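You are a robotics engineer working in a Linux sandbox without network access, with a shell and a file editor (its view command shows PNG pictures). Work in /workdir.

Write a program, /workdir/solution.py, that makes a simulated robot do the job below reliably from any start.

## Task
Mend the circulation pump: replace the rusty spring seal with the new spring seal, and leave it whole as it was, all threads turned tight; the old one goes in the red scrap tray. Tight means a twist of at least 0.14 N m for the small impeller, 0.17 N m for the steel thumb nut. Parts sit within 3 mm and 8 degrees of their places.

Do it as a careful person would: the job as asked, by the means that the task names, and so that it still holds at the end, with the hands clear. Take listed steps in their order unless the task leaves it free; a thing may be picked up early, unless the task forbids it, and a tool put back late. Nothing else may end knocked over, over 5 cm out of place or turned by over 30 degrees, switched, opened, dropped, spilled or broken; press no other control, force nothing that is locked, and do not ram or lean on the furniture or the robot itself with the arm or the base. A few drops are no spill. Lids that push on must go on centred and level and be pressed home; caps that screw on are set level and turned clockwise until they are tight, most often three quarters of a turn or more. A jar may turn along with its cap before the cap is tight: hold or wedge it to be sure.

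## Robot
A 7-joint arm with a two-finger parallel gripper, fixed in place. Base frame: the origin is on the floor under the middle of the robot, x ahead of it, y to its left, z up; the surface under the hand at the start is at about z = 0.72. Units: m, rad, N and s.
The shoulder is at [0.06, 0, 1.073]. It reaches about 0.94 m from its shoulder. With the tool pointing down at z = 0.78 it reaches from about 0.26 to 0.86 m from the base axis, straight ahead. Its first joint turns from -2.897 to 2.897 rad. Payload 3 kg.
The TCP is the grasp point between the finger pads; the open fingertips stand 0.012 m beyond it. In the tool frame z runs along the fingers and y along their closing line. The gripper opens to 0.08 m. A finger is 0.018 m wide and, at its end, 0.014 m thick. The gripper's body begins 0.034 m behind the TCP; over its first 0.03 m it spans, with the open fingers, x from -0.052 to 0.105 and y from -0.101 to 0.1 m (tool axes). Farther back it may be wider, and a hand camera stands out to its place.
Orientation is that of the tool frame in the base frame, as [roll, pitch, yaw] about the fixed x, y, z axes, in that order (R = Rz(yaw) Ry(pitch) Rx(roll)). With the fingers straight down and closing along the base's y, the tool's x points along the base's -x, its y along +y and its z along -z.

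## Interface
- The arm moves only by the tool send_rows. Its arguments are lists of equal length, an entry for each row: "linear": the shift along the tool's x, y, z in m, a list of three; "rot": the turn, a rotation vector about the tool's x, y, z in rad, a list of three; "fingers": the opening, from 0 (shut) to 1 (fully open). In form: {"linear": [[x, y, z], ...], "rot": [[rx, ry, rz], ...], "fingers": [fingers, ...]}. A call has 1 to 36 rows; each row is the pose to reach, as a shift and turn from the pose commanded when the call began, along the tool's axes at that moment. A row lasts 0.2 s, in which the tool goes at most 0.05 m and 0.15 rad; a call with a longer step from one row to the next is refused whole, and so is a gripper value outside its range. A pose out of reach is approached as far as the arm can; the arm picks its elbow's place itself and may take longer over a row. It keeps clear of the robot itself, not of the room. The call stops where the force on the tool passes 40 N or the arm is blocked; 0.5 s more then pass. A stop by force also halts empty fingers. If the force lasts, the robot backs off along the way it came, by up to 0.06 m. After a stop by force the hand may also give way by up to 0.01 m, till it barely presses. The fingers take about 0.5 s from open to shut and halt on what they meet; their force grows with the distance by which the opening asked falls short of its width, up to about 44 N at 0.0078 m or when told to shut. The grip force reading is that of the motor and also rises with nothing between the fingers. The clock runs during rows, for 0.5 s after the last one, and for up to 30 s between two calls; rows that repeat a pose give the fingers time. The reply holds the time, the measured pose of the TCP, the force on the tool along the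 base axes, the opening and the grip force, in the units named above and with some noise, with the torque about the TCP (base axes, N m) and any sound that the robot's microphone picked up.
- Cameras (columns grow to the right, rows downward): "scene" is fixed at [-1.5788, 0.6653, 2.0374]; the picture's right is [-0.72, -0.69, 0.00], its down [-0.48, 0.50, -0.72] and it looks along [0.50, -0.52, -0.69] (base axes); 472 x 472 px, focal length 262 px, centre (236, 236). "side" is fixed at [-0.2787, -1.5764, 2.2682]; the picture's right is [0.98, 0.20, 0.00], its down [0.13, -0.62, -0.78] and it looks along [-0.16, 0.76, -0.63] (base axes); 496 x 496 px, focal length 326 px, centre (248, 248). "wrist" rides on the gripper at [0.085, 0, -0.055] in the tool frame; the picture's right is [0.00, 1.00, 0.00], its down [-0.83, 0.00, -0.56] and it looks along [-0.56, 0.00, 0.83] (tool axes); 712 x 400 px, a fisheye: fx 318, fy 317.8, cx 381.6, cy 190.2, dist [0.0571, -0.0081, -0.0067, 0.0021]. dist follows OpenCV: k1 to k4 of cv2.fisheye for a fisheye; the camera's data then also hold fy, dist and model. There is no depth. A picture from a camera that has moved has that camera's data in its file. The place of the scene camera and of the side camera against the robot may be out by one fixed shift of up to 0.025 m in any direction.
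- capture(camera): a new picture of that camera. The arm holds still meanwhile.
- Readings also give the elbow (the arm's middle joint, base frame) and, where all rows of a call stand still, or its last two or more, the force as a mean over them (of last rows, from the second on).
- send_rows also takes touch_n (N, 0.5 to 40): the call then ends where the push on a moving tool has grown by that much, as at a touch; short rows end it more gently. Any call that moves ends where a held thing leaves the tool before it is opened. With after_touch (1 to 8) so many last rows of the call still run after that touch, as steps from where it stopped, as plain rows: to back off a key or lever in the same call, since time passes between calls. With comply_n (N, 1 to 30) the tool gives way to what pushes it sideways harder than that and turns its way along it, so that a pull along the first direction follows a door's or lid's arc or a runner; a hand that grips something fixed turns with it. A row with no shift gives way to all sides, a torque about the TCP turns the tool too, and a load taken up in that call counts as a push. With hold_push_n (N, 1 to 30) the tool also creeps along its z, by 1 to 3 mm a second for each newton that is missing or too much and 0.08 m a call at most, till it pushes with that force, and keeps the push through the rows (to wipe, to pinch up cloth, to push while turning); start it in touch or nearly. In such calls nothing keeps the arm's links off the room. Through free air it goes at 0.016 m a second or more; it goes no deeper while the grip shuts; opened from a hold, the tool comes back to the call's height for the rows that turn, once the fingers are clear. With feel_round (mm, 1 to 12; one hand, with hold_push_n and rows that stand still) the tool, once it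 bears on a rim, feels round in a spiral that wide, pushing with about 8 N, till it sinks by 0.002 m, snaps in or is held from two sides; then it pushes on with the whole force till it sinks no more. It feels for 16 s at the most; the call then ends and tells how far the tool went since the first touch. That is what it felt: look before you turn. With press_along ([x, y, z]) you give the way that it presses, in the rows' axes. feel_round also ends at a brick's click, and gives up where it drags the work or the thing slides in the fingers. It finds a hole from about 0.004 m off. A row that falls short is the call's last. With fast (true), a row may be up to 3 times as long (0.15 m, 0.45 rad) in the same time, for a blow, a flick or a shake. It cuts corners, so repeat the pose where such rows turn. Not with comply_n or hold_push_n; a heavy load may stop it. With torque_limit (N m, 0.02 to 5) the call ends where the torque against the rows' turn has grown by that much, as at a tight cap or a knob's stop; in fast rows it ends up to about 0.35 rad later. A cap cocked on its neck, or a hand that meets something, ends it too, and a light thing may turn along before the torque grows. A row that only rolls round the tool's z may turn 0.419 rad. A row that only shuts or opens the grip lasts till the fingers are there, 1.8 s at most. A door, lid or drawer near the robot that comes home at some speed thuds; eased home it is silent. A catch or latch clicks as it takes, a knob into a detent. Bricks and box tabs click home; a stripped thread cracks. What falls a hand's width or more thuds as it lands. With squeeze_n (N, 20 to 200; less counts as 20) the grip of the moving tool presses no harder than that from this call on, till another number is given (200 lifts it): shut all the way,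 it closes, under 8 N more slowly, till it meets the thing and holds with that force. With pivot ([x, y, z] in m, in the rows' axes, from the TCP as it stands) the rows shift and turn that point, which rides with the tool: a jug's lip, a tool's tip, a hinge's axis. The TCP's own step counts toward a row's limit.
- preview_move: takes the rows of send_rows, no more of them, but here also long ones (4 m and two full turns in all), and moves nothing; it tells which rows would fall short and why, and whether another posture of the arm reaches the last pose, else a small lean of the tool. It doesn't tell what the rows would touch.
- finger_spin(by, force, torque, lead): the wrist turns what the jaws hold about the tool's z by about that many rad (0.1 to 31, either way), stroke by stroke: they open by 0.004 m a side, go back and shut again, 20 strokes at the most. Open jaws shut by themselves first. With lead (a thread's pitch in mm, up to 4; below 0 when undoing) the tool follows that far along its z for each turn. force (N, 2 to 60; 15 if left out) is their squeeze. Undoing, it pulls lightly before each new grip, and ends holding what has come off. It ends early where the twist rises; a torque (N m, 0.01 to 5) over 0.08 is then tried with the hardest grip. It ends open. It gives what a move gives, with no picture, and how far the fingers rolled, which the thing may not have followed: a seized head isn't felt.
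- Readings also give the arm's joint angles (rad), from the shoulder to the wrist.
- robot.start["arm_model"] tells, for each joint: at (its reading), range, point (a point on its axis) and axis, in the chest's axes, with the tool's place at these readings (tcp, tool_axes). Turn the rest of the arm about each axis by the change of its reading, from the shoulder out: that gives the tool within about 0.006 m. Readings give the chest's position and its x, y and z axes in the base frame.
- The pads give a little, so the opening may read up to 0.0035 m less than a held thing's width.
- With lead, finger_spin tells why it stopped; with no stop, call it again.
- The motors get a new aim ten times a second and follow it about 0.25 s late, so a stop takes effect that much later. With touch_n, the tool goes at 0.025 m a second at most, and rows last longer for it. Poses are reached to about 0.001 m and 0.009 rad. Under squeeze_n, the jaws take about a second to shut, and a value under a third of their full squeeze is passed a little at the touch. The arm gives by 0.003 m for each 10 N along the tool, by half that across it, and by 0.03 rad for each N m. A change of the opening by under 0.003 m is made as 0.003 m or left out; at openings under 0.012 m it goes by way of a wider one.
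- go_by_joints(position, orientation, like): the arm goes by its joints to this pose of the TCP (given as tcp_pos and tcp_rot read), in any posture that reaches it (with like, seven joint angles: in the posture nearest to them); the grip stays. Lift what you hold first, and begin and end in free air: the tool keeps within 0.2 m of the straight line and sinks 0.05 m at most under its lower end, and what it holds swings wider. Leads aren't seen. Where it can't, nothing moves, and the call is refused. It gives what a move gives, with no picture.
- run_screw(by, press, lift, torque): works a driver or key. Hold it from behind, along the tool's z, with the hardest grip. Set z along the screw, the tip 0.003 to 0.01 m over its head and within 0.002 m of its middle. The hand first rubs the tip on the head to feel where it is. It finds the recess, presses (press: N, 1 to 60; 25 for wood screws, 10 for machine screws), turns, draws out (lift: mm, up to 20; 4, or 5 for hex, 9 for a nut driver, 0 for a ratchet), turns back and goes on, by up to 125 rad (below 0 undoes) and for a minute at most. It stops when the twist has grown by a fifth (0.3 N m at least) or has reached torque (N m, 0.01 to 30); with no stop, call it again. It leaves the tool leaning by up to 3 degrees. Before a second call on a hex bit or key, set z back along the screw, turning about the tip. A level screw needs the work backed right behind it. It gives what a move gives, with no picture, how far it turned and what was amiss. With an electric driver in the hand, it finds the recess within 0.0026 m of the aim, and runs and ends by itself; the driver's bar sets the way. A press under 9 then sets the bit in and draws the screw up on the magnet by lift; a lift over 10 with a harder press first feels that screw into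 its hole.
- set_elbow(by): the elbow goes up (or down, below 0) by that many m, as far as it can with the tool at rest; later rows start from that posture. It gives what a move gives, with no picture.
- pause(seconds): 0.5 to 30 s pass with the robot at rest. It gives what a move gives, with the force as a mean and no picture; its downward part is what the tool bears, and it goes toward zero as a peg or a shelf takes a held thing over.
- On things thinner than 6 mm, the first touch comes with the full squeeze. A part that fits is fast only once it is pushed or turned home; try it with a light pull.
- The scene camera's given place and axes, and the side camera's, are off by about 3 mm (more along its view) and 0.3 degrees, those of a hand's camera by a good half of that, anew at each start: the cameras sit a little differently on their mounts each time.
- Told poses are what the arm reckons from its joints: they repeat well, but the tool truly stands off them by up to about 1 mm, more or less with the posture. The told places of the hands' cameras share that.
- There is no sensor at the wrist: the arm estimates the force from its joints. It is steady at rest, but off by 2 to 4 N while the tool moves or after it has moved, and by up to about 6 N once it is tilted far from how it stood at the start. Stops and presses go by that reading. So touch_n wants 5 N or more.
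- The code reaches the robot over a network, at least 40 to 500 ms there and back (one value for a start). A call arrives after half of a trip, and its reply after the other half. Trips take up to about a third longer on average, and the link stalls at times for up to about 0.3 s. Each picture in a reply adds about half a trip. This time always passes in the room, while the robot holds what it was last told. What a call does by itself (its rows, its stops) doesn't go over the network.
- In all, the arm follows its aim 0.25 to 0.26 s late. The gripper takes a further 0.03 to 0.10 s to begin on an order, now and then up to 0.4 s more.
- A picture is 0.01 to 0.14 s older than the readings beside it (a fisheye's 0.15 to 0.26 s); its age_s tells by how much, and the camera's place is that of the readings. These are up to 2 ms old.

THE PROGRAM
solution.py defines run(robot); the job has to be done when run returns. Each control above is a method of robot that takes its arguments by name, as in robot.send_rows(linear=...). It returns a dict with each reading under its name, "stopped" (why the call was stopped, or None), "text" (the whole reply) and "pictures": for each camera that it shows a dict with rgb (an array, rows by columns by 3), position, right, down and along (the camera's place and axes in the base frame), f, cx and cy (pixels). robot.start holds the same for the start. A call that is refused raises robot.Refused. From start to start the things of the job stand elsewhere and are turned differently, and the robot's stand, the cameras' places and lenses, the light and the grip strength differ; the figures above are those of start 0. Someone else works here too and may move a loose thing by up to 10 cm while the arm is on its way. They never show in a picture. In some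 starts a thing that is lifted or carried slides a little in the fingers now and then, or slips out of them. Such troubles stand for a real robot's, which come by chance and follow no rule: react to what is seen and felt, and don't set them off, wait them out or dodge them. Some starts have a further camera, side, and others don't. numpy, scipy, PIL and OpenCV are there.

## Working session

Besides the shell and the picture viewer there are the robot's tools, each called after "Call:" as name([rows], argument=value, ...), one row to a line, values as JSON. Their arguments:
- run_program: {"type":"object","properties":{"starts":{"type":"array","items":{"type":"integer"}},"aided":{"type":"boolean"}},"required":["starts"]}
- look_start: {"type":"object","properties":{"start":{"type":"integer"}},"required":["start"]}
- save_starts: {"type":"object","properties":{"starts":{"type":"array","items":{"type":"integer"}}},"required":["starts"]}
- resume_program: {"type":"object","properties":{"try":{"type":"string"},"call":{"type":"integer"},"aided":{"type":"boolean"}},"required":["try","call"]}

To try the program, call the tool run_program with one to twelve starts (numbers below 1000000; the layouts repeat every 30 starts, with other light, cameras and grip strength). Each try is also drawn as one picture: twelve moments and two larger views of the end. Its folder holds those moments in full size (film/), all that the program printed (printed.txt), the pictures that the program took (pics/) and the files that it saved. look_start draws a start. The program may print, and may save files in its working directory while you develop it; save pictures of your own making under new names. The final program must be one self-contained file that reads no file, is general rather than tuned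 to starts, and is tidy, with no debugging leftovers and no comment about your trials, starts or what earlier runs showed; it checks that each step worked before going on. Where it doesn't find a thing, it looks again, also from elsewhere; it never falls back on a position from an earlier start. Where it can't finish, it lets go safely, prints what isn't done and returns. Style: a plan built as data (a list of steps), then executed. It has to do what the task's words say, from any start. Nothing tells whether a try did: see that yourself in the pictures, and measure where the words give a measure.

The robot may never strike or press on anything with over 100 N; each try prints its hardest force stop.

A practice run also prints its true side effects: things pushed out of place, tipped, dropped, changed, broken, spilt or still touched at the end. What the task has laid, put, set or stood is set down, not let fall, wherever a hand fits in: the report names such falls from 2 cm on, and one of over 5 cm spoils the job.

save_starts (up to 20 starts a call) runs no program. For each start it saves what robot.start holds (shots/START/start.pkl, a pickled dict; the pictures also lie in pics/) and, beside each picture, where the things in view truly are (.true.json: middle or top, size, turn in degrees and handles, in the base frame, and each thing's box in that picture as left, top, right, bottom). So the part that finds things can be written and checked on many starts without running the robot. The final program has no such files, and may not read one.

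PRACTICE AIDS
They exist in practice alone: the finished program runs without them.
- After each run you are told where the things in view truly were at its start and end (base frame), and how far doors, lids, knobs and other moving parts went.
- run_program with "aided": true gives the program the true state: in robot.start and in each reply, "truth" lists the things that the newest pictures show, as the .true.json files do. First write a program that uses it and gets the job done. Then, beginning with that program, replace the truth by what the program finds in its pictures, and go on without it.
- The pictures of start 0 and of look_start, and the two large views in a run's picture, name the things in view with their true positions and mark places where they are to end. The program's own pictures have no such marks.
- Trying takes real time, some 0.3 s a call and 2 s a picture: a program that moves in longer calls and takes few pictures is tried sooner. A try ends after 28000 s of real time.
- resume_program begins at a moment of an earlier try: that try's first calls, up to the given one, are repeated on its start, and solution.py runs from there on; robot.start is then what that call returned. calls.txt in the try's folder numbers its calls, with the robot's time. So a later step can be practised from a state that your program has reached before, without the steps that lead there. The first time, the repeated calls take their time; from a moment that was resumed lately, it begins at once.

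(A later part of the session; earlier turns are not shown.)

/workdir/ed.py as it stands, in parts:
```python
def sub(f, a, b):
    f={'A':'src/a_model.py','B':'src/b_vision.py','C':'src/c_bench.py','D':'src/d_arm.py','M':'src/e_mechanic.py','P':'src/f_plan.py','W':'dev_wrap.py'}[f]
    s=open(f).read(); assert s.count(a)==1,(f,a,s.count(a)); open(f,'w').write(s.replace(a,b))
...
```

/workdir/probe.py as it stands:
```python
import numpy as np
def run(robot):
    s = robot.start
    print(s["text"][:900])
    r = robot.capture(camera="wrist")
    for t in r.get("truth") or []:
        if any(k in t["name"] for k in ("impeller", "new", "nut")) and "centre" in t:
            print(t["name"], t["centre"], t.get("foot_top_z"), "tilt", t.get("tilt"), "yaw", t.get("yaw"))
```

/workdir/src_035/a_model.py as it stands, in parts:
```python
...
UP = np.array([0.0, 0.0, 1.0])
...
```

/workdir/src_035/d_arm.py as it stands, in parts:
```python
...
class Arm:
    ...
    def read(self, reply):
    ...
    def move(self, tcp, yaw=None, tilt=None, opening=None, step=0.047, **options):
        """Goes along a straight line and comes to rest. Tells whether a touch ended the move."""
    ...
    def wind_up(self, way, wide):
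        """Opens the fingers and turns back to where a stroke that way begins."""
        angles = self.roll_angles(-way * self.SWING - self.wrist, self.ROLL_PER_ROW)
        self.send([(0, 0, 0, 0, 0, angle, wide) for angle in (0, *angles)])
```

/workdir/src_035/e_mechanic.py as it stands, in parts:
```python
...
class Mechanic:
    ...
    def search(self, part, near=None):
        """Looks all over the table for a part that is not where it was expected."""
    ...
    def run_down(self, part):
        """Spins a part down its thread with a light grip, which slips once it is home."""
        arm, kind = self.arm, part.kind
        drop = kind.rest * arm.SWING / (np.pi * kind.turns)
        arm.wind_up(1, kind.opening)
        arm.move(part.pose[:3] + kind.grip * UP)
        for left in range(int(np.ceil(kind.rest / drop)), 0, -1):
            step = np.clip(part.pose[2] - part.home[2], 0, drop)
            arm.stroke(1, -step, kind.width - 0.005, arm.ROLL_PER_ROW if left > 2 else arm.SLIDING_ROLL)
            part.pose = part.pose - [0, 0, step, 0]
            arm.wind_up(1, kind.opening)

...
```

Call:
resume_program(try="036_start132", call=345, aided=true)

```text
start 132: the program ran to its end; ended at 766 s after 1 calls; force stops 1, the hardest at 40 N; side effects: none; picture: runs/040_start132/film.png
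truly, at the start (base frame, m): new spring seal middle [0.609, 0.498, 0.728], turned 111.0 degrees; small pump housing middle [0.623, 0.312, 0.828], turned -45.0 degrees; steel thumb nut middle [0.667, 0.356, 0.847], turned -45.0 degrees; steel thumb nut middle [0.569, 0.325, 0.847], turned -45.0 degrees; steel thumb nut middle [0.636, 0.257, 0.847], turned -45.0 degrees; red scrap tray top [0.476, 0.579, 0.724], turned 8.0 degrees
truly, at the end (base frame, m): wear ring middle [0.382, 0.519, 0.724], turned -45.0 degrees; small pump housing middle [0.49, 0.373, 0.76], turned -60.0 degrees; small impeller middle [0.626, 0.315, 0.824], turned -74.0 degrees; steel thumb nut middle [0.467, 0.468, 0.726], turned 133.0 degrees; steel thumb nut middle [0.551, 0.468, 0.726], turned 40.0 degrees; steel thumb nut middle [0.679, 0.188, 0.726], turned 73.0 degrees; rusty spring seal middle [0.476, 0.58, 0.732], turned -30.0 degrees; red scrap tray top [0.476, 0.579, 0.724], turned 8.0 degrees; red scrap tray middle [0.476, 0.579, 0.735], turned 8.0 degrees; pump leaflet middle [0.649, 0.682, 0.853], turned -44.0 degrees
time_s: 765.1
tcp_pos: [0.6253, 0.315, 0.8648]
tcp_rot: [3.138, 0.004, 0.553]
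wrist_force: [0.5, -0.9, -0.9]
ft_torque: [0.04, 0.13, 0.01]
width: 0.0403
grip_force: 0.0
joint angles: [-0.12, 0.707, 0.705, 1.803, -0.595, 0.86, -2.822]
elbow: [0.3179, 0.0231, 1.2721]
joints allow a turn about the tool's z of: [5.76, -1.047]
chest position: [-0.0001, -0.0001, 1.0728]
chest axes: [[1.0, 0.0, 0.0], [0.0, 1.0, 0.0], [0.0, 0.0, 1.0]]
stops so far: 1, the hardest at 40 N
small impeller [0.626, 0.315, 0.824] [0.809, 0.84] tilt 0 yaw -74.0
steel thumb nut [0.467, 0.468, 0.726] [0.72, 0.733] tilt 0 yaw 133.0
steel thumb nut [0.551, 0.468, 0.726] [0.72, 0.733] tilt 0 yaw 40.0
steel thumb nut [0.679, 0.188, 0.726] [0.72, 0.733] tilt 0 yaw 73.0
```

```bash
cd /workdir && cp final_035.py solution.py
```

```text
(no output)
```

```bash
cd /workdir && cp probe.py solution.py; sed -n 535,629p runs/036_start132/calls.txt | awk '{printf "%s:%s ", $1,$2} END{print ""}'; awk '/==== 17/,/==== 18/' runs/037_start132/log.txt | cut -c1-190;  awk '/==== 23/,/==== 26/' runs/037_start132/log.txt | cut -c1-190
```

```text
535:1183.0 536:1184.4 537:1185.6 538:1186.8 539:1190.3 540:1191.4 541:1195.0 542:1196.6 543:1199.8 544:1200.9 545:1204.5 546:1208.4 547:1212.1 548:1215.7 549:1219.5 550:1222.8 551:1226.5 552:1230.3 553:1234.1 554:1238.0 555:1241.8 556:1245.3 557:1252.5 558:1256.0 559:1263.2 560:1266.5 561:1267.7 562:1268.9 563:1270.0 564:1271.4 565:1274.7 566:1275.9 567:1277.1 568:1278.9 569:1280.0 570:1281.2 571:1282.4 572:1283.6 573:1285.6 574:1286.7 575:1292.7 576:1293.8 577:1294.7 578:1295.9 579:1297.1 580:1298.1 581:1299.1 582:1300.3 583:1301.4 584:1304.2 585:1305.4 586:1306.9 587:1308.1 588:1309.3 589:1310.5 590:1311.6 591:1313.6 592:1314.8 593:1316.0 594:1317.1 595:1318.3 596:1320.2 597:1321.4 598:1327.3 599:1328.4 600:1329.4 601:1330.5 602:1331.7 603:1332.9 604:1333.8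 605:1335.0 606:1336.4 607:1339.1 608:1340.5 609:1342.2 610:1343.4 611:1344.6 612:1346.5 613:1347.7 614:1353.7 615:1354.8 616:1355.8 617:1357.0 618:1358.1 619:1359.3 620:1360.3 621:1361.4 622:1362.5 623:1365.3 624:1366.5 625:1369.9 626:1373.3 627:1373.6 628:1376.7 629:1377.0 
 282  640.3 ==== 17 tighten impeller
 282  640.3 > tighten impeller
 283  642.1   . 5r d[-0.4,0.1,6.3] rz-0.43 f40  -> [624.8,315.1,864.5] w40.3 g0 F[0, 1, 1] Tz0.08 J7 -2.41
 284  643.2   . 2r d[0.1,0.1,1.5] rz-0.00 f40  -> [624.9,315.4,863.3] w40.3 g0 F[1, 2, 1] Tz0.08 J7 -2.41
 285  644.4   . 2r d[-0.0,0.2,0.1] rz-0.00 f40  -> [624.9,315.4,863.4] w40.3 g0 F[1, 2, 1] Tz0.08 J7 -2.41
 286  645.6   . 2r d[-0.1,0.4,0.2] rz-0.00 f40  -> [625.9,314.8,862.5] w40.3 g0 F[0, -1, 0] Tz0.03 J7 -2.40
 287  646.7   . 2r d[-0.1,-0.4,-0.4] rz-0.00 f40  -> [625.0,314.3,863.4] w40.3 g0 F[2, 2, 2] Tz-0.07 J7 -2.40
 288  648.6   . 6r d[0.0,-0.0,22.2] rz-0.00 f40 {'touch_n': 6.0} -> [625.3,314.4,840.9] w40.3 g0 F[0, 0, 0] Tz0.12 J7 -2.39
 289  650.2   . 1r d[0.0,0.0,0.0] rz0.00 f0  -> [625.7,314.4,841.1] w28.8 g39 F[1, 1, -1] Tz0.09 J7 -2.39
 290  656.2   . 26r d[0.0,0.0,0.0] rz3.00 f0  -> [625.8,314.6,840.8] w28.8 g39 F[5, 1, -2] Tz0.22 J7 0.30
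 290  656.2   > resists impeller
 291  657.4     . 1r d[0.0,0.0,0.0] rz0.00 f40  -> [625.8,314.6,840.9] w39.8 g0 F[0, 2, 0] Tz-0.09 J7 0.31
 292  658.3     . 1r d[0.0,0.0,0.0] rz0.10 f40  -> [625.5,314.4,841.0] w39.8 g0 F[-1, 0, -1] Tz-0.02 J7 0.41
 293  659.5     . 1r d[0.0,0.0,0.0] rz0.00 f0  -> [625.7,314.4,841.1] w28.8 g39 F[0, -2, -1] Tz0.07 J7 0.40
 294  660.6     . 11r d[0.0,0.0,0.0] rz0.30 f0 {'torque_limit': 0.17} -> [625.8,314.6,841.1] w28.8 g39 F[0, 0, -1] Tz-0.04 J7 0.41 STOP stopped in row 2: the torque grew by the amount asked;
 294  660.6   < resists True
 294  660.6   > resists impeller
 295  661.8     . 1r d[0.0,0.0,0.0] rz0.00 f40  -> [625.8,314.6,841.1] w39.8 g0 F[0, 0, 0] Tz0.07 J7 0.41
 296  662.7     . 1r d[0.0,0.0,0.0] rz0.10 f40  -> [625.9,314.3,841.1] w39.8 g0 F[-1, 0, 0] Tz-0.01 J7 0.50
 297  663.9     . 1r d[0.0,0.0,0.0] rz0.00 f0  -> [625.7,314.6,841.2] w29.0 g39 F[-2, 0, 0] Tz-0.02 J7 0.50
 298  664.9     . 11r d[0.0,0.0,0.0] rz0.30 f0 {'torque_limit': 0.17} -> [625.7,314.5,841.2] w29.0 g39 F[-1, 0, 1] Tz-0.09 J7 0.50 STOP stopped in row 2: the torque grew by the amount asked;
 298  664.9   < resists True
 299  667.6   . 9r d[0.0,0.0,0.0] rz-2.95 f40  -> [626.1,313.8,841.3] w40.1 g0 F[1, -1, 1] Tz-0.04 J7 -2.16
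 299  667.6 ==== 18 put on wear ring
 482 1094.1 ==== 23 tighten left nut
 482 1094.1 > tighten left nut
 483 1095.3   . 2r d[-0.0,-0.0,-5.8] rz0.00 f0  -> [665.8,356.0,893.9] w0.0 g28 F[-1, -2, -2] Tz-0.09 J7 -2.07
 484 1097.1   . 5r d[-99.3,-26.0,-0.2] rz-0.42 f35  -> [568.1,325.4,894.5] w35.0 g0 F[1, 1, 0] Tz-0.06 J7 -2.37
 485 1098.2   . 2r d[-0.1,0.1,15.5] rz0.00 f35  -> [568.3,325.6,878.5] w35.0 g0 F[0, -1, 1] Tz0.07 J7 -2.35
 486 1099.4   . 2r d[-0.2,0.1,-0.1] rz0.00 f35  -> [568.3,325.6,878.6] w35.0 g0 F[1, -1, 0] Tz0.06 J7 -2.36
 487 1100.6   . 2r d[-0.4,0.1,-0.3] rz0.00 f35  -> [567.8,324.1,879.6] w35.0 g0 F[0, 0, 1] Tz0.04 J7 -2.36
 488 1101.7   . 2r d[0.7,-0.2,0.4] rz0.00 f35  -> [568.3,325.3,879.0] w35.0 g0 F[-1, 0, 0] Tz0.03 J7 -2.35
 489 1103.7   . 6r d[-0.0,0.0,21.9] rz-0.00 f35 {'touch_n': 6.0} -> [568.0,325.2,856.8] w35.0 g0 F[1, -1, 1] Tz0.00 J7 -2.33
 490 1104.8   . 1r d[0.0,0.0,0.0] rz0.00 f0  -> [568.7,324.8,857.0] w23.8 g39 F[3, -1, -1] Tz-0.12 J7 -2.33
 491 1110.8   . 26r d[0.0,0.0,0.0] rz3.00 f0  -> [568.6,324.8,856.5] w24.0 g39 F[0, -1, -2] Tz0.09 J7 0.37
 491 1110.8   > resists left nut
 492 1111.9     . 1r d[0.0,0.0,0.0] rz0.00 f35  -> [568.4,325.2,856.6] w35.0 g0 F[0, -1, -2] Tz0.00 J7 0.38
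 493 1112.9     . 1r d[0.0,0.0,0.0] rz0.10 f35  -> [568.7,324.8,856.5] w35.0 g0 F[0, 0, 0] Tz0.03 J7 0.47
 494 1114.0     . 1r d[0.0,0.0,0.0] rz0.00 f0  -> [568.7,324.8,856.5] w23.8 g39 F[1, -2, 0] Tz-0.02 J7 0.47
 495 1115.5     . 11r d[0.0,0.0,0.0] rz0.30 f0 {'torque_limit': 0.2} -> [568.9,325.0,856.5] w23.8 g39 F[1, -1, -1] Tz0.03 J7 0.53 STOP stopped in row 4: the torque grew by the amount asked; 
 495 1115.5   < resists True
 495 1115.5   > resists left nut
 496 1116.5     . 1r d[0.0,0.0,0.0] rz0.00 f35  -> [568.8,325.0,856.5] w34.8 g0 F[1, -1, 0] Tz0.14 J7 0.52
 497 1117.4     . 1r d[0.0,0.0,0.0] rz0.10 f35  -> [569.0,324.9,856.5] w34.8 g0 F[-1, -1, 0] Tz0.09 J7 0.61
 498 1118.6     . 1r d[0.0,0.0,0.0] rz0.00 f0  -> [569.0,325.1,856.6] w23.5 g39 F[-1, 0, 0] Tz0.08 J7 0.61
 499 1122.3     . 11r d[0.0,0.0,0.0] rz0.30 f0 {'torque_limit': 0.2} -> [569.3,324.9,856.4] w23.8 g40 F[2, -2, 2] Tz0.31 J7 0.88
 499 1122.3   < resists False
 500 1125.3   . 10r d[0.0,0.0,0.0] rz-3.33 f35  -> [568.7,325.3,857.6] w34.8 g0 F[0, 1, -2] Tz-0.07 J7 -2.13
 501 1126.5   . 1r d[0.0,0.0,0.0] rz0.00 f0  -> [568.9,324.8,857.3] w23.5 g39 F[1, -2, 1] Tz-0.17 J7 -2.12
 502 1132.5   . 26r d[0.0,0.0,0.0] rz3.00 f0  -> [568.9,325.1,856.6] w23.8 g39 F[1, 1, 0] Tz0.09 J7 0.58
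 502 1132.5   > resists left nut
 503 1133.6     . 1r d[0.0,0.0,0.0] rz0.00 f35  -> [568.9,325.2,856.6] w34.8 g0 F[1, 1, 0] Tz0.03 J7 0.59
 504 1134.5     . 1r d[0.0,0.0,0.0] rz0.10 f35  -> [569.1,324.9,856.5] w34.8 g0 F[0, 0, 0] Tz-0.02 J7 0.68
 505 1135.7     . 1r d[0.0,0.0,0.0] rz0.00 f0  -> [569.0,325.1,856.6] w23.5 g38 F[0, 0, 0] Tz0.09 J7 0.67
 506 1139.4     . 11r d[0.0,0.0,0.0] rz0.30 f0 {'torque_limit': 0.2} -> [569.3,325.1,856.5] w23.8 g39 F[1, 0, -1] Tz0.10 J7 0.91 STOP stopped in row 11: the torque grew by the amount asked; 
 506 1139.4   < resists True
 506 1139.4   > resists left nut
 507 1140.5     . 1r d[0.0,0.0,0.0] rz0.00 f35  -> [569.3,325.2,856.6] w34.8 g0 F[1, 0, -1] Tz0.02 J7 0.91
 508 1141.5     . 1r d[0.0,0.0,0.0] rz0.10 f35  -> [569.4,324.8,856.4] w34.8 g0 F[0, 0, -1] Tz0.04 J7 1.00
 509 1142.6     . 1r d[0.0,0.0,0.0] rz0.00 f0  -> [569.3,325.1,856.5] w24.0 g40 F[0, 2, 0] Tz0.07 J7 1.00
 510 1143.7     . 11r d[0.0,0.0,0.0] rz0.30 f0 {'torque_limit': 0.2} -> [569.4,325.1,856.5] w24.0 g39 F[2, 1, -1] Tz-0.08 J7 1.01 STOP stopped in row 2: the torque grew by the amount asked; 
 510 1143.7   < resists True
 511 1146.8   . 10r d[0.0,0.0,0.0] rz-3.46 f35  -> [569.5,324.9,856.4] w34.8 g0 F[-1, -1, 0] Tz0.11 J7 -2.12
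 511 1146.8 ==== 24 tighten right nut
 511 1146.8 > tighten right nut
 512 1148.0   . 2r d[0.0,-0.0,-38.0] rz-0.00 f35  -> [568.9,324.6,894.4] w34.8 g0 F[1, -2, 0] Tz0.01 J7 -2.16
 513 1149.7   . 4r d[3.3,94.1,-0.1] rz-0.18 f35  -> [636.1,257.8,893.7] w34.8 g0 F[-1, 0, -2] Tz0.09 J7 -2.48
 514 1150.8   . 2r d[-0.1,-0.2,15.3] rz0.00 f35  -> [635.9,258.4,879.2] w34.8 g0 F[2, -1, 0] Tz0.05 J7 -2.47
 515 1152.0   . 2r d[-0.2,-0.0,0.1] rz0.00 f35  -> [635.9,258.2,879.2] w34.8 g0 F[2, -2, 0] Tz0.06 J7 -2.47
 516 1153.2   . 2r d[-0.4,-0.2,0.1] rz0.00 f35  -> [634.7,257.8,879.3] w34.8 g0 F[1, -1, -1] Tz0.02 J7 -2.47
 517 1154.3   . 2r d[0.3,0.3,0.2] rz0.00 f35  -> [634.7,257.8,879.2] w34.8 g0 F[1, -1, -1] Tz0.02 J7 -2.47
 518 1156.3   . 6r d[0.0,0.0,21.9] rz0.00 f35 {'touch_n': 6.0} -> [635.4,258.0,857.0] w34.8 g0 F[-1, -1, 0] Tz0.04 J7 -2.45
 519 1157.4   . 1r d[0.0,0.0,0.0] rz0.00 f0  -> [635.7,257.5,857.0] w23.8 g39 F[-1, -4, -2] Tz0.04 J7 -2.44
 520 1163.4   . 26r d[0.0,0.0,0.0] rz3.00 f0  -> [635.9,257.9,856.7] w23.8 g39 F[3, -2, 0] Tz-0.10 J7 0.27
 520 1163.4   > resists right nut
 521 1165.0     . 1r d[0.0,0.0,0.0] rz0.00 f35  -> [635.9,258.0,856.7] w34.8 g0 F[0, -2, 1] Tz-0.19 J7 0.27
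 522 1166.0     . 1r d[0.0,0.0,0.0] rz0.10 f35  -> [635.4,257.1,856.6] w34.8 g0 F[2, -1, 1] Tz-0.17 J7 0.36
 523 1167.2     . 1r d[0.0,0.0,0.0] rz0.00 f0  -> [635.7,257.1,856.7] w23.5 g39 F[4, -4, 1] Tz-0.27 J7 0.36
 524 1168.3     . 11r d[0.0,0.0,0.0] rz0.30 f0 {'torque_limit': 0.2} -> [635.9,257.3,856.7] w23.5 g38 F[1, 0, -2] Tz-0.39 J7 0.36 STOP stopped in row 2: the torque grew by the amount asked; 
 524 1168.3   < resists True
 524 1168.3   > resists right nut
 525 1169.5     . 1r d[0.0,0.0,0.0] rz0.00 f35  -> [635.8,257.2,856.7] w34.6 g0 F[0, 1, -1] Tz-0.22 J7 0.36
 526 1170.5     . 1r d[0.0,0.0,0.0] rz0.10 f35  -> [635.8,257.3,856.6] w34.6 g0 F[0, 0, 2] Tz0.01 J7 0.45
 527 1171.7     . 1r d[0.0,0.0,0.0] rz0.00 f0  -> [635.8,257.2,856.7] w23.5 g38 F[1, 1, 2] Tz-0.12 J7 0.45
 528 1173.8     . 11r d[0.0,0.0,0.0] rz0.30 f0 {'torque_limit': 0.2} -> [635.7,257.1,856.6] w23.5 g39 F[2, 0, -1] Tz-0.12 J7 0.54 STOP stopped in row 5: the torque grew by the amount asked; 
 528 1173.8   < resists True
 529 1176.5   . 9r d[0.0,0.0,0.0] rz-2.99 f35  -> [635.7,257.2,856.9] w34.6 g0 F[1, 0, -1] Tz-0.12 J7 -2.18
 529 1176.5 ==== 25 tighten rear nut
 529 1176.5 > tighten rear nut
 530 1177.7   . 2r d[-0.1,0.0,-37.9] rz-0.00 f35  -> [635.3,257.8,894.5] w34.6 g0 F[0, 0, -1] Tz-0.05 J7 -2.20
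 531 1179.6   . 5r d[82.0,-62.9,-0.1] rz-0.38 f35  -> [665.6,356.5,894.1] w34.6 g0 F[1, -2, -2] Tz-0.07 J7 -2.48
 532 1180.8   . 2r d[-0.0,0.3,15.4] rz0.00 f35  -> [665.7,356.4,879.2] w34.6 g0 F[-1, -1, 1] Tz-0.05 J7 -2.47
 533 1182.7   . 2r d[-0.0,0.2,0.1] rz0.00 f35  -> [666.2,355.3,879.2] w34.6 g0 F[0, -1, 2] Tz-0.06 J7 -2.47
 534 1184.6   . 2r d[0.4,-0.2,0.1] rz0.00 f35  -> [665.7,355.9,878.8] w34.6 g0 F[1, -2, -1] Tz-0.07 J7 -2.46
 535 1185.8   . 2r d[0.3,0.3,-0.1] rz0.00 f35  -> [666.8,356.4,878.5] w34.6 g0 F[1, -1, 0] Tz-0.10 J7 -2.46
 536 1187.7   . 6r d[0.0,-0.0,21.9] rz0.00 f35 {'touch_n': 6.0} -> [666.8,356.3,856.9] w34.6 g0 F[0, 0, 0] Tz-0.06 J7 -2.46
 537 1188.8   . 1r d[0.0,0.0,0.0] rz0.00 f0  -> [667.0,356.2,857.1] w23.8 g38 F[-1, -2, 1] Tz-0.01 J7 -2.46
 538 1194.8   . 26r d[0.0,0.0,0.0] rz3.00 f0  -> [666.7,355.9,856.7] w23.8 g39 F[0, -1, 1] Tz0.11 J7 0.30
 538 1194.8   > resists rear nut
 539 1195.9     . 1r d[0.0,0.0,0.0] rz0.00 f35  -> [666.8,355.9,856.7] w34.8 g0 F[1, 0, 0] Tz0.05 J7 0.30
 540 1196.9     . 1r d[0.0,0.0,0.0] rz0.10 f35  -> [666.7,356.6,857.7] w34.8 g0 F[0, 1, 0] Tz0.07 J7 0.39
 541 1198.1     . 1r d[0.0,0.0,0.0] rz0.00 f0  -> [667.2,356.2,856.8] w23.8 g39 F[5, 0, -1] Tz-0.03 J7 0.39
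 542 1199.2     . 11r d[0.0,0.0,0.0] rz0.30 f0 {'torque_limit': 0.2} -> [667.1,356.1,856.8] w23.8 g39 F[-1, -2, 3] Tz0.01 J7 0.39 STOP stopped in row 2: the torque grew by the amount asked; 
 542 1199.2   < resists True
 542 1199.2   > resists rear nut
 543 1200.4     . 1r d[0.0,0.0,0.0] rz0.00 f35  -> [667.1,356.1,856.8] w34.8 g0 F[-1, -1, 2] Tz0.10 J7 0.39
 544 1201.3     . 1r d[0.0,0.0,0.0] rz0.10 f35  -> [667.0,356.7,856.9] w34.8 g0 F[2, 0, -2] Tz0.14 J7 0.48
 545 1202.4     . 1r d[0.0,0.0,0.0] rz0.00 f0  -> [667.3,356.3,856.7] w23.5 g39 F[5, 1, 0] Tz0.06 J7 0.48
 546 1203.7     . 11r d[0.0,0.0,0.0] rz0.30 f0 {'torque_limit': 0.2} -> [667.4,356.4,856.7] w23.8 g39 F[2, -1, 1] Tz-0.05 J7 0.51 STOP stopped in row 3: the torque grew by the amount asked; 
 546 1203.7   < resists True
 547 1206.4   . 9r d[0.0,0.0,0.0] rz-2.96 f35  -> [667.3,356.0,856.6] w34.8 g0 F[0, -1, -2] Tz0.11 J7 -2.22
 547 1206.4 ==== 26 scrap rusty seal
```

Call:
resume_program(try="036_start132", call=341, aided=true)

```text
start 132: the program ran to its end; ended at 754 s after 1 calls; force stops 0; side effects: we impeller is still touched; picture: runs/041_start132/film.png
truly, at the start (base frame, m): new spring seal middle [0.609, 0.498, 0.728], turned 111.0 degrees; small pump housing middle [0.623, 0.312, 0.828], turned -45.0 degrees; steel thumb nut middle [0.667, 0.356, 0.847], turned -45.0 degrees; steel thumb nut middle [0.569, 0.325, 0.847], turned -45.0 degrees; steel thumb nut middle [0.636, 0.257, 0.847], turned -45.0 degrees; red scrap tray top [0.476, 0.579, 0.724], turned 8.0 degrees
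truly, at the end (base frame, m): small pump housing middle [0.49, 0.373, 0.76], turned -60.0 degrees; small impeller middle [0.626, 0.315, 0.824], turned -74.0 degrees; steel thumb nut middle [0.551, 0.468, 0.726], turned 40.0 degrees; red scrap tray top [0.476, 0.579, 0.724], turned 8.0 degrees; red scrap tray middle [0.476, 0.579, 0.735], turned 8.0 degrees; pump leaflet middle [0.649, 0.682, 0.853], turned -44.0 degrees
time_s: 753.8
tcp_pos: [0.6254, 0.3148, 0.8411]
tcp_rot: [-3.14, 0.002, 2.38]
wrist_force: [-0.1, -0.8, 3.4]
ft_torque: [0.11, -0.02, -0.12]
width: 0.0293
grip_force: 19.3
joint angles: [0.595, 0.606, -0.093, 1.829, 0.077, 0.71, 1.222]
elbow: [0.2689, 0.1321, 1.2861]
joints allow a turn about the tool's z of: [1.396, -5.411]
chest position: [-0.0002, -0.0001, 1.0728]
chest axes: [[1.0, 0.0, 0.0001], [0.0, 1.0, 0.0], [-0.0001, 0.0, 1.0]]
small impeller [0.626, 0.315, 0.824] [0.809, 0.84] tilt 0 yaw -74.0
steel thumb nut [0.551, 0.468, 0.726] [0.72, 0.733] tilt 0 yaw 40.0
```

Call:
resume_program(try="036_start132", call=342, aided=true)

```text
start 132: the program ran to its end; ended at 755 s after 1 calls; force stops 1, the hardest at 40 N; side effects: none; picture: runs/042_start132/film.png
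truly, at the start (base frame, m): new spring seal middle [0.609, 0.498, 0.728], turned 111.0 degrees; small pump housing middle [0.623, 0.312, 0.828], turned -45.0 degrees; steel thumb nut middle [0.667, 0.356, 0.847], turned -45.0 degrees; steel thumb nut middle [0.569, 0.325, 0.847], turned -45.0 degrees; steel thumb nut middle [0.636, 0.257, 0.847], turned -45.0 degrees; red scrap tray top [0.476, 0.579, 0.724], turned 8.0 degrees
truly, at the end (base frame, m): small pump housing middle [0.49, 0.373, 0.76], turned -60.0 degrees; small impeller middle [0.626, 0.315, 0.824], turned -74.0 degrees; steel thumb nut middle [0.551, 0.468, 0.726], turned 40.0 degrees; red scrap tray top [0.476, 0.579, 0.724], turned 8.0 degrees; red scrap tray middle [0.476, 0.579, 0.735], turned 8.0 degrees; pump leaflet middle [0.649, 0.682, 0.853], turned -44.0 degrees
time_s: 755.0
tcp_pos: [0.6255, 0.3143, 0.8411]
tcp_rot: [-3.14, 0.0, 2.384]
wrist_force: [1.8, 0.7, 1.0]
ft_torque: [-0.11, 0.19, -0.06]
width: 0.0389
grip_force: 0.9
joint angles: [0.592, 0.606, -0.091, 1.831, 0.077, 0.71, 1.215]
elbow: [0.2699, 0.1321, 1.2861]
joints allow a turn about the tool's z of: [1.396, -5.411]
chest position: [-0.0001, -0.0001, 1.0728]
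chest axes: [[1.0, 0.0, 0.0], [0.0, 1.0, 0.0], [0.0, 0.0, 1.0]]
stops so far: 1, the hardest at 40 N
stopped in row 1: the force on the tool passed its limit at 40 N (the readings are from after the stop); the commanded pose is now the measured one
small impeller [0.626, 0.315, 0.824] [0.809, 0.84] tilt 0 yaw -74.0
steel thumb nut [0.551, 0.468, 0.726] [0.72, 0.733] tilt 0 yaw 40.0
```

```bash
cd /workdir && cp final_035.py solution.py
```

```text
(no output)
```

```bash
cd /workdir && cat > probe2.py <<'EOF'
import numpy as np
LIFT = __LIFT__
def run(robot):
    def show(tag, r):
        c = robot.capture(camera="wrist")
        t = [t for t in c.get("truth") or [] if "impeller" in t["name"] and "centre" in t]
        print(tag, "tcp z", r["tcp_pos"][2], "F", r["wrist_force"], "J7", round(r["joint angles"][6] + .785, 2), "|", [(x["foot_top_z"], x["yaw"]) for x in t], (r["stopped"] or "")[:50])
    def send(rows):
        rows = np.array(rows, float)
        return robot.send_rows(linear=[[0, 0, z] for z in rows[:, 0]], rot=[[0, 0, a] for a in rows[:, 1]], fingers=(rows[:, 2] / 0.08).tolist())
    r = robot.start; show("start", r)
    if LIFT:
        r = send([(-LIFT, 0, 0.04)] * 2); show("lift", r)
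    for step in (0.0011, 0.0011, 0.0002, 0, 0):
        a = 2.45 - (r["joint angles"][6] + .785)
        r = send([(0, x, 0.025) for x in np.linspace(0, a, 12)] + [(step, a, 0.025)]); show(f"stroke {np.degrees(a):.0f}", r)
        a = -2.45 - (r["joint angles"][6] + .785)
        r = send([(0, x, 0.04) for x in np.linspace(0, a, 12)]); show("  back", r)
EOF
sed 's/__LIFT__/0/' probe2.py > solution.py
```

```text
(no output)
```

Call:
resume_program(try="036_start132", call=279, aided=true)

```text
start 132: the program crashed; ended at 637 s after 20 calls; force stops 1, the hardest at 40 N; side effects: we impeller is still touched; picture: runs/043_start132/film.png
truly, at the start (base frame, m): new spring seal middle [0.609, 0.498, 0.728], turned 111.0 degrees; small pump housing middle [0.623, 0.312, 0.828], turned -45.0 degrees; steel thumb nut middle [0.667, 0.356, 0.847], turned -45.0 degrees; steel thumb nut middle [0.569, 0.325, 0.847], turned -45.0 degrees; steel thumb nut middle [0.636, 0.257, 0.847], turned -45.0 degrees; red scrap tray top [0.476, 0.579, 0.724], turned 8.0 degrees
truly, at the end (base frame, m): small pump housing middle [0.49, 0.373, 0.76], turned -60.0 degrees; small impeller middle [0.626, 0.315, 0.825], turned 150.0 degrees; steel thumb nut middle [0.551, 0.468, 0.726], turned 40.0 degrees; red scrap tray top [0.476, 0.579, 0.724], turned 8.0 degrees; red scrap tray middle [0.476, 0.579, 0.735], turned 8.0 degrees; pump leaflet middle [0.649, 0.682, 0.853], turned -44.0 degrees
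start tcp z 0.8427 F [-0.8, 1.1, 0.6] J7 -2.0 | [([0.81, 0.841], 167.0)] 
stroke 255 tcp z 0.8417 F [-1.2, 1.5, 1.6] J7 2.01 | [([0.809, 0.841], -88.0)] 
  back tcp z 0.8424 F [-1.6, -1.9, 3.8] J7 -2.02 | [([0.81, 0.841], 120.0)] 
stroke 256 tcp z 0.8416 F [-0.4, -1.0, 6.0] J7 2.02 | [([0.809, 0.84], -136.0)] 
  back tcp z 0.8424 F [1.9, -0.1, 3.4] J7 -2.01 | [([0.81, 0.841], 95.0)] 
stroke 255 tcp z 0.8415 F [-2.1, -0.7, 5.1] J7 2.0 | [([0.809, 0.84], -160.0)] 
  back tcp z 0.8423 F [2.5, 3.0, 4.1] J7 -2.0 | [([0.81, 0.841], 70.0)] 
stroke 255 tcp z 0.8414 F [-0.1, -2.2, 7.8] J7 2.0 | [([0.809, 0.84], 175.0)] 
  back tcp z 0.8415 F [0.0, -0.9, 0.0] J7 2.0 | [([0.809, 0.84], 175.0)] stopped in row 1: the force on the tool passed its
stroke 26 tcp z 0.8415 F [-2.3, -1.0, 1.5] J7 2.4 | [([0.809, 0.84], 150.0)] 
Traceback (most recent call last):
  File "solution.py", line 18, in run
    r = send([(0, x, 0.04) for x in np.linspace(0, a, 12)]); show("  back", r)
  File "solution.py", line 10, in send
    return robot.send_rows(linear=[[0, 0, z] for z in rows[:, 0]], rot=[[0, 0, a] for a in rows[:, 1]], fingers=(rows[:, 2] / 0.08).tolist())
           ~~~~~~~~~~~~~~~^^^^^^^^^^^^^^^^^^^^^^^^^^^^^^^^^^^^^^^^^^^^^^^^^^^^^^^^^^^^^^^^^^^^^^^^^^^^^^^^^^^^^^^^^^^^^^^^^^^^^^^^^^^^^^^^^^^
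Refused: row 2 steps farther than a row can; nothing moved
```

```bash
cd /workdir && sed 's/__LIFT__/0.002/' probe2.py > solution.py
```

```text
(no output)
```

Call:
resume_program(try="036_start132", call=279, aided=true)

```text
start 132: the program ran to its end; ended at 646 s after 23 calls; force stops 0; side effects: none; picture: runs/044_start132/film.png
truly, at the start (base frame, m): new spring seal middle [0.609, 0.498, 0.728], turned 111.0 degrees; small pump housing middle [0.623, 0.312, 0.828], turned -45.0 degrees; steel thumb nut middle [0.667, 0.356, 0.847], turned -45.0 degrees; steel thumb nut middle [0.569, 0.325, 0.847], turned -45.0 degrees; steel thumb nut middle [0.636, 0.257, 0.847], turned -45.0 degrees; red scrap tray top [0.476, 0.579, 0.724], turned 8.0 degrees
truly, at the end (base frame, m): wear ring middle [0.382, 0.519, 0.724], turned -45.0 degrees; small pump housing middle [0.49, 0.373, 0.76], turned -60.0 degrees; small impeller middle [0.626, 0.315, 0.823], turned -2.0 degrees; steel thumb nut middle [0.467, 0.468, 0.726], turned 133.0 degrees; steel thumb nut middle [0.551, 0.468, 0.726], turned 40.0 degrees; steel thumb nut middle [0.679, 0.188, 0.726], turned 73.0 degrees; rusty spring seal middle [0.476, 0.58, 0.732], turned -30.0 degrees; red scrap tray top [0.476, 0.579, 0.724], turned 8.0 degrees; red scrap tray middle [0.476, 0.579, 0.735], turned 8.0 degrees; pump leaflet middle [0.649, 0.682, 0.853], turned -44.0 degrees
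start tcp z 0.8427 F [-0.8, 1.1, 0.6] J7 -2.0 | [([0.81, 0.841], 167.0)] 
lift tcp z 0.8436 F [0.4, -1.3, -0.3] J7 -2.0 | [([0.81, 0.841], 167.0)] 
stroke 255 tcp z 0.8427 F [-4.0, -0.6, -0.9] J7 2.01 | [([0.809, 0.841], -87.0)] 
  back tcp z 0.8435 F [0.2, 0.9, 0.0] J7 -2.02 | [([0.81, 0.841], -87.0)] 
stroke 256 tcp z 0.8423 F [-1.3, -1.4, 0.4] J7 2.01 | [([0.809, 0.84], 16.0)] 
  back tcp z 0.8418 F [-0.5, 2.0, 1.2] J7 -2.0 | [([0.809, 0.84], 16.0)] 
stroke 255 tcp z 0.8409 F [0.7, 0.9, -0.9] J7 2.01 | [([0.808, 0.839], 121.0)] 
  back tcp z 0.8418 F [-0.2, -3.1, -0.5] J7 -2.01 | [([0.808, 0.839], 121.0)] 
stroke 256 tcp z 0.8419 F [-2.1, -2.2, -1.2] J7 2.0 | [([0.807, 0.838], -2.0)] 
  back tcp z 0.8415 F [0.6, 0.7, 0.5] J7 -2.0 | [([0.807, 0.838], -2.0)] 
stroke 255 tcp z 0.8418 F [-3.3, 1.0, -0.4] J7 2.0 | [([0.807, 0.838], -2.0)] 
  back tcp z 0.8419 F [1.6, 0.2, 1.7] J7 -2.0 | [([0.807, 0.838], -2.0)]
```

```bash
cd /workdir && cp probe.py solution.py
```

```text
(no output)
```

Call:
resume_program(try="036_start132", call=591, aided=true)

```text
start 132: the program ran to its end; ended at 1314 s after 1 calls; force stops 0; side effects: none; picture: runs/045_start132/film.png
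truly, at the start (base frame, m): new spring seal middle [0.609, 0.498, 0.728], turned 111.0 degrees; small pump housing middle [0.623, 0.312, 0.828], turned -45.0 degrees; steel thumb nut middle [0.667, 0.356, 0.847], turned -45.0 degrees; steel thumb nut middle [0.569, 0.325, 0.847], turned -45.0 degrees; steel thumb nut middle [0.636, 0.257, 0.847], turned -45.0 degrees; red scrap tray top [0.476, 0.579, 0.724], turned 8.0 degrees
truly, at the end (base frame, m): wear ring middle [0.626, 0.315, 0.832], turned 140.0 degrees; small pump housing middle [0.624, 0.313, 0.828], turned -45.0 degrees; small impeller middle [0.626, 0.315, 0.823], turned -146.0 degrees; steel thumb nut middle [0.667, 0.356, 0.847], turned 155.0 degrees; steel thumb nut middle [0.569, 0.325, 0.847], turned -130.0 degrees; steel thumb nut middle [0.636, 0.257, 0.847], turned 154.0 degrees; red scrap tray top [0.476, 0.579, 0.724], turned 8.0 degrees; red scrap tray middle [0.476, 0.579, 0.735], turned 8.0 degrees; pump leaflet middle [0.649, 0.682, 0.853], turned -44.0 degrees
time_s: 1313.6
tcp_pos: [0.6348, 0.2571, 0.8619]
tcp_rot: [-3.137, -0.002, 0.923]
wrist_force: [0.1, 0.1, -1.7]
ft_torque: [0.11, -0.02, -0.08]
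width: 0.035
grip_force: 0.0
joint angles: [-0.297, 0.703, 0.782, 1.874, -0.651, 0.841, -3.241]
elbow: [0.3149, -0.0169, 1.2761]
joints allow a turn about the tool's z of: [6.283, -0.524]
chest position: [-0.0001, -0.0001, 1.0728]
chest axes: [[1.0, 0.0, 0.0], [0.0, 1.0, 0.0], [0.0, 0.0, 1.0]]
stops so far: 1, the hardest at 40 N
stopped in row 6: the force on the tool changed by as much as was asked; the commanded pose now lies on the row's line, as far along as the tool got
small impeller [0.626, 0.315, 0.823] [0.807, 0.838] tilt 0 yaw -146.0
steel thumb nut [0.667, 0.356, 0.847] [0.841, 0.854] tilt 0 yaw 155.0
steel thumb nut [0.569, 0.325, 0.847] [0.841, 0.854] tilt 0 yaw -130.0
steel thumb nut [0.636, 0.257, 0.847] [0.841, 0.854] tilt 0 yaw 154.0
```

```bash
cd /workdir && cp final_035.py solution.py
```

```text
(no output)
```

```bash
cd /workdir && grep -l "does not go home" runs/*/printed.txt | tr '\n' ' '; echo; python3 - <<'EOF'
import re,glob,numpy as np
rows={'unscrew':[], 'run_down':[], 'tighten':[]}
for f in sorted(glob.glob('runs/0[23]*/log.txt')):
    L=open(f).read().split('\n')
    for key in rows:
        idx=[i for i,l in enumerate(L) if f'> {key} impeller' in l]
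        if not idx: continue
        i=idx[0]; ind=len(L[i])-len(L[i][11:].lstrip()); F=[]
        for l in L[i+1:]:
            if len(l)<12 or len(l)-len(l[11:].lstrip())<=ind: break
            m=re.search(r'rz(-?[\d.]+) .* F\[(-?\d+), (-?\d+), (-?\d+)\]',l)
            if m and abs(float(m[1]))>2.5: F.append(int(m[4]))
        if F: rows[key].append((max(F),np.mean(F),f))
for k,v in rows.items():
    a=np.array([x[:2] for x in v]); print(k,len(v),'max Fz hist',np.bincount(np.clip(a[:,0],0,12).astype(int)),'mean',a[:,1].mean().round(2), sorted(v)[-3:])
EOF
grep -n "push: float" -B6 -A4 src/a_model.py; grep -n "^IMPELLER" -A3 src/a_model.py
```

```text
runs/036_start132/printed.txt 
unscrew 40 max Fz hist [13  8 11  7  1] mean 0.08 [(3, np.float64(3.0), 'runs/022_start18/log.txt'), (3, np.float64(3.0), 'runs/022_start4/log.txt'), (4, np.float64(2.3333333333333335), 'runs/024_start65/log.txt')]
run_down 33 max Fz hist [ 8 11  9  1  3  1] mean 0.26 [(4, np.float64(1.5454545454545454), 'runs/023_start39/log.txt'), (4, np.float64(2.090909090909091), 'runs/023_start35/log.txt'), (5, np.float64(1.6363636363636365), 'runs/023_start38/log.txt')]
tighten 22 max Fz hist [10  5  7] mean -0.05 [(2, np.float64(1.5), 'runs/031_start58/log.txt'), (2, np.float64(2.0), 'runs/023_start39/log.txt'), (2, np.float64(2.0), 'runs/033_start111/log.txt')]
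63-    face: tuple            # inner radius, outer radius and height of a face of even colour
64-    tint: tuple            # that face's lightness, redness and blueness against the table (from, to)
65-    feeler: float          # the opening at which the fingertips land on its top
66-    rest: float = 0.0      # the height over the seat at which its thread or push fit begins
67-    turns: float = 0.0     # of its thread
68-    twist: float = 0.0     # N m that count as tight
69:    push: float = 7.0      # N with which it is pressed home
70-    keyed: bool = False    # its yaw matters
71-    tumbles: bool = False  # it may lie on its side after a fall
72-    one_way: bool = False  # or upside down, which for it is not the same as upright
73-
108:IMPELLER = Kind(shape=(Drum(0.015, 0.0205, 0.031, 0.0115), Drum(0.0282, 0.0076, 0.019)),
109-                seat=0.087, grip=0.0335, entry=0.012, face=(0.017, 0.027, 0.02),
110-                tint=((-0.7, 2), (-0.15, 0.05), (0.035, 0.3)), feeler=0.013, rest=0.0045, turns=3.2, twist=0.14)
111-NEW_SEAL = Kind(shape=(Drum(0.0113, 0, 0.016, 0.005),),
```

```bash
cd /workdir && python3 - <<'EOF'
p='src/a_model.py'; s=open(p).read()
s=s.replace("""    twist: float = 0.0     # N m that count as tight
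""","""    twist: float = 0.0     # N m that count as tight
    headroom: float = 0.0  # how much higher it is gripped to spin it down, lest the fingertips drag on it
""")
s=s.replace("""feeler=0.013, rest=0.0045, turns=3.2, twist=0.14)""","""feeler=0.013, rest=0.0045, turns=3.2, twist=0.14,
                headroom=0.0025)""")
open(p,'w').write(s)
p='src/e_mechanic.py'; s=open(p).read()
old="""        arm.wind_up(1, kind.opening)
        arm.move(part.pose[:3] + kind.grip * UP)
"""
new="""        arm.move(part.pose[:3] + (kind.grip + kind.headroom) * UP)
        arm.wind_up(1, kind.opening)
"""
assert s.count(old)==1
open(p,'w').write(s.replace(old,new))
EOF
diff -r src src_035; ./build.sh dev
```

```text
diff -r src/a_model.py src_035/a_model.py
69d68
<     headroom: float = 0.0  # how much higher it is gripped to spin it down, lest the fingertips drag on it
111,112c110
<                 tint=((-0.7, 2), (-0.15, 0.05), (0.035, 0.3)), feeler=0.013, rest=0.0045, turns=3.2, twist=0.14,
<                 headroom=0.0025)
---
>                 tint=((-0.7, 2), (-0.15, 0.05), (0.035, 0.3)), feeler=0.013, rest=0.0045, turns=3.2, twist=0.14)
diff -r src/e_mechanic.py src_035/e_mechanic.py
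522d521
<         arm.move(part.pose[:3] + (kind.grip + kind.headroom) * UP)
523a523
>         arm.move(part.pose[:3] + kind.grip * UP)
1617 solution.py
```

Call:
run_program(starts=[132,39,35,38,18,16], aided=true)

```text
start 132: the program ran to its end; ended at 1172 s after 542 calls; force stops 0; side effects: none; picture: runs/046_start132/film.png
truly, at the start (base frame, m): new spring seal middle [0.609, 0.498, 0.728], turned 111.0 degrees; small pump housing middle [0.623, 0.312, 0.828], turned -45.0 degrees; steel thumb nut middle [0.667, 0.356, 0.847], turned -45.0 degrees; steel thumb nut middle [0.569, 0.325, 0.847], turned -45.0 degrees; steel thumb nut middle [0.636, 0.257, 0.847], turned -45.0 degrees; red scrap tray top [0.476, 0.579, 0.724], turned 8.0 degrees
truly, at the end (base frame, m): wear ring middle [0.626, 0.315, 0.832], turned 140.0 degrees; small pump housing middle [0.624, 0.312, 0.828], turned -45.0 degrees; small impeller middle [0.626, 0.315, 0.823], turned -2.0 degrees; steel thumb nut middle [0.667, 0.356, 0.847], turned 138.0 degrees; steel thumb nut middle [0.569, 0.325, 0.847], turned -89.0 degrees; steel thumb nut middle [0.636, 0.257, 0.847], turned -132.0 degrees; rusty spring seal middle [0.475, 0.581, 0.732], turned -30.0 degrees; red scrap tray top [0.476, 0.579, 0.724], turned 8.0 degrees; red scrap tray middle [0.476, 0.579, 0.735], turned 8.0 degrees; pump leaflet middle [0.649, 0.682, 0.853], turned -44.0 degrees
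done, 1172 s, cpu 19

start 39: the program ran to its end; ended at 1222 s after 550 calls; force stops 0; side effects: none; picture: runs/046_start39/film.png
truly, at the start (base frame, m): new spring seal middle [0.502, 0.605, 0.728], turned 160.0 degrees; small pump housing middle [0.588, 0.418, 0.828], turned -45.0 degrees; small impeller middle [0.59, 0.421, 0.823], turned -45.0 degrees; steel thumb nut middle [0.631, 0.462, 0.847], turned -45.0 degrees; steel thumb nut middle [0.533, 0.431, 0.847], turned -45.0 degrees; steel thumb nut middle [0.601, 0.364, 0.847], turned -45.0 degrees; red scrap tray top [0.391, 0.675, 0.724], turned 88.0 degrees
truly, at the end (base frame, m): new spring seal middle [0.591, 0.421, 0.799], turned 160.0 degrees; wear ring middle [0.59, 0.421, 0.832], turned 137.0 degrees; small pump housing middle [0.588, 0.419, 0.828], turned -45.0 degrees; small impeller middle [0.59, 0.421, 0.823], turned 10.0 degrees; steel thumb nut middle [0.631, 0.462, 0.847], turned 146.0 degrees; steel thumb nut middle [0.533, 0.431, 0.847], turned -79.0 degrees; steel thumb nut middle [0.601, 0.364, 0.847], turned 109.0 degrees; rusty spring seal middle [0.39, 0.676, 0.732], turned -60.0 degrees; red scrap tray top [0.391, 0.675, 0.724], turned 88.0 degrees; red scrap tray middle [0.391, 0.675, 0.735], turned 88.0 degrees; pump leaflet middle [0.571, 0.796, 0.853], turned -45.0 degrees
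done, 1221 s, cpu 20

start 35: the program ran to its end; ended at 1211 s after 553 calls; force stops 0; side effects: none; picture: runs/046_start35/film.png
truly, at the start (base frame, m): new spring seal middle [0.513, 0.387, 0.728], turned -92.0 degrees; small pump housing middle [0.623, 0.241, 0.828], turned -45.0 degrees; steel thumb nut middle [0.667, 0.285, 0.847], turned -45.0 degrees; steel thumb nut middle [0.569, 0.254, 0.847], turned -45.0 degrees; red scrap tray top [0.409, 0.496, 0.724], turned 94.0 degrees; red scrap tray middle [0.409, 0.496, 0.735], turned 94.0 degrees
truly, at the end (base frame, m): wear ring middle [0.626, 0.244, 0.832], turned 146.0 degrees; small pump housing middle [0.624, 0.242, 0.828], turned -45.0 degrees; small impeller middle [0.626, 0.244, 0.823], turned 11.0 degrees; steel thumb nut middle [0.667, 0.285, 0.847], turned 129.0 degrees; steel thumb nut middle [0.569, 0.254, 0.847], turned -73.0 degrees; steel thumb nut middle [0.636, 0.187, 0.847], turned -124.0 degrees; rusty spring seal middle [0.41, 0.496, 0.732], turned -45.0 degrees; red scrap tray top [0.409, 0.497, 0.724], turned 94.0 degrees; pump leaflet middle [0.641, 0.608, 0.853], turned -47.0 degrees; red scrap tray middle [0.409, 0.497, 0.735], turned 94.0 degrees
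put on housing: the part has left the fingers
done, 1210 s, cpu 23

start 38: the program ran to its end; ended at 858 s after 409 calls; force stops 0; side effects: none; picture: runs/046_start38/film.png
truly, at the start (base frame, m): new spring seal middle [0.517, 0.608, 0.728], turned 128.0 degrees; small pump housing middle [0.588, 0.418, 0.828], turned -45.0 degrees; steel thumb nut middle [0.631, 0.462, 0.847], turned -45.0 degrees; steel thumb nut middle [0.533, 0.431, 0.847], turned -45.0 degrees; steel thumb nut middle [0.601, 0.364, 0.847], turned -45.0 degrees; red scrap tray top [0.412, 0.528, 0.724], turned 101.0 degrees; red scrap tray middle [0.412, 0.528, 0.735], turned 101.0 degrees
truly, at the end (base frame, m): small pump housing middle [0.588, 0.419, 0.828], turned -46.0 degrees; steel thumb nut middle [0.482, 0.556, 0.726], turned 115.0 degrees; steel thumb nut middle [0.418, 0.486, 0.73], turned -45.0 degrees; steel thumb nut middle [0.338, 0.598, 0.726], turned 43.0 degrees; rusty spring seal middle [0.408, 0.524, 0.732], turned -30.0 degrees; red scrap tray top [0.408, 0.524, 0.724], turned 101.0 degrees; red scrap tray middle [0.408, 0.524, 0.735], turned 101.0 degrees; pump leaflet middle [0.663, 0.693, 0.853], turned -35.0 degrees
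park left nut: the part has left the fingers
put on left nut: there is no room for the hand
put on left nut: there is no room for the hand
put on left nut: there is no room for the hand
put on left nut: there is no room for the hand
put on left nut: there is no room for the hand
put on left nut: there is no room for the hand
Not done from 20 put on left nut

start 18: the program ran to its end; ended at 1215 s after 559 calls; force stops 0; side effects: none; picture: runs/046_start18/film.png
truly, at the start (base frame, m): new spring seal middle [0.36, 0.473, 0.728], turned -115.0 degrees; small pump housing middle [0.553, 0.383, 0.828], turned -45.0 degrees; steel thumb nut middle [0.596, 0.426, 0.847], turned -45.0 degrees; steel thumb nut middle [0.498, 0.395, 0.847], turned -45.0 degrees; steel thumb nut middle [0.565, 0.328, 0.847], turned -45.0 degrees; red scrap tray top [0.387, 0.65, 0.724], turned -49.0 degrees
truly, at the end (base frame, m): wear ring middle [0.555, 0.385, 0.832], turned 142.0 degrees; small pump housing middle [0.552, 0.384, 0.828], turned -45.0 degrees; small impeller middle [0.555, 0.385, 0.823], turned 3.0 degrees; steel thumb nut middle [0.596, 0.426, 0.847], turned 123.0 degrees; steel thumb nut middle [0.498, 0.395, 0.847], turned 44.0 degrees; steel thumb nut middle [0.565, 0.328, 0.847], turned 93.0 degrees; rusty spring seal middle [0.387, 0.651, 0.732], turned -45.0 degrees; red scrap tray top [0.387, 0.65, 0.724], turned -49.0 degrees; pump leaflet middle [0.605, 0.686, 0.853], turned -49.0 degrees; red scrap tray middle [0.387, 0.65, 0.735], turned -49.0 degrees
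take off housing: the part has left the fingers
done, 1215 s, cpu 19

start 16: the program ran to its end; ended at 1200 s after 538 calls; force stops 0; side effects: none; picture: runs/046_start16/film.png
truly, at the start (base frame, m): new spring seal middle [0.475, 0.538, 0.728], turned 49.0 degrees; small pump housing middle [0.659, 0.418, 0.828], turned -45.0 degrees; steel thumb nut middle [0.702, 0.462, 0.847], turned -45.0 degrees; steel thumb nut middle [0.604, 0.431, 0.847], turned -45.0 degrees; steel thumb nut middle [0.671, 0.363, 0.847], turned -45.0 degrees; red scrap tray top [0.371, 0.653, 0.724], turned 91.0 degrees
truly, at the end (base frame, m): wear ring middle [0.661, 0.421, 0.832], turned 135.0 degrees; small pump housing middle [0.659, 0.418, 0.828], turned -45.0 degrees; small impeller middle [0.661, 0.421, 0.823], turned 19.0 degrees; steel thumb nut middle [0.702, 0.462, 0.847], turned -165.0 degrees; steel thumb nut middle [0.604, 0.431, 0.847], turned -104.0 degrees; steel thumb nut middle [0.671, 0.363, 0.847], turned 134.0 degrees; rusty spring seal middle [0.371, 0.653, 0.732], turned -60.0 degrees; red scrap tray top [0.371, 0.654, 0.724], turned 91.0 degrees; pump leaflet middle [0.692, 0.773, 0.853], turned -45.0 degrees; red scrap tray middle [0.371, 0.654, 0.735], turned 91.0 degrees
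done, 1200 s, cpu 20
```

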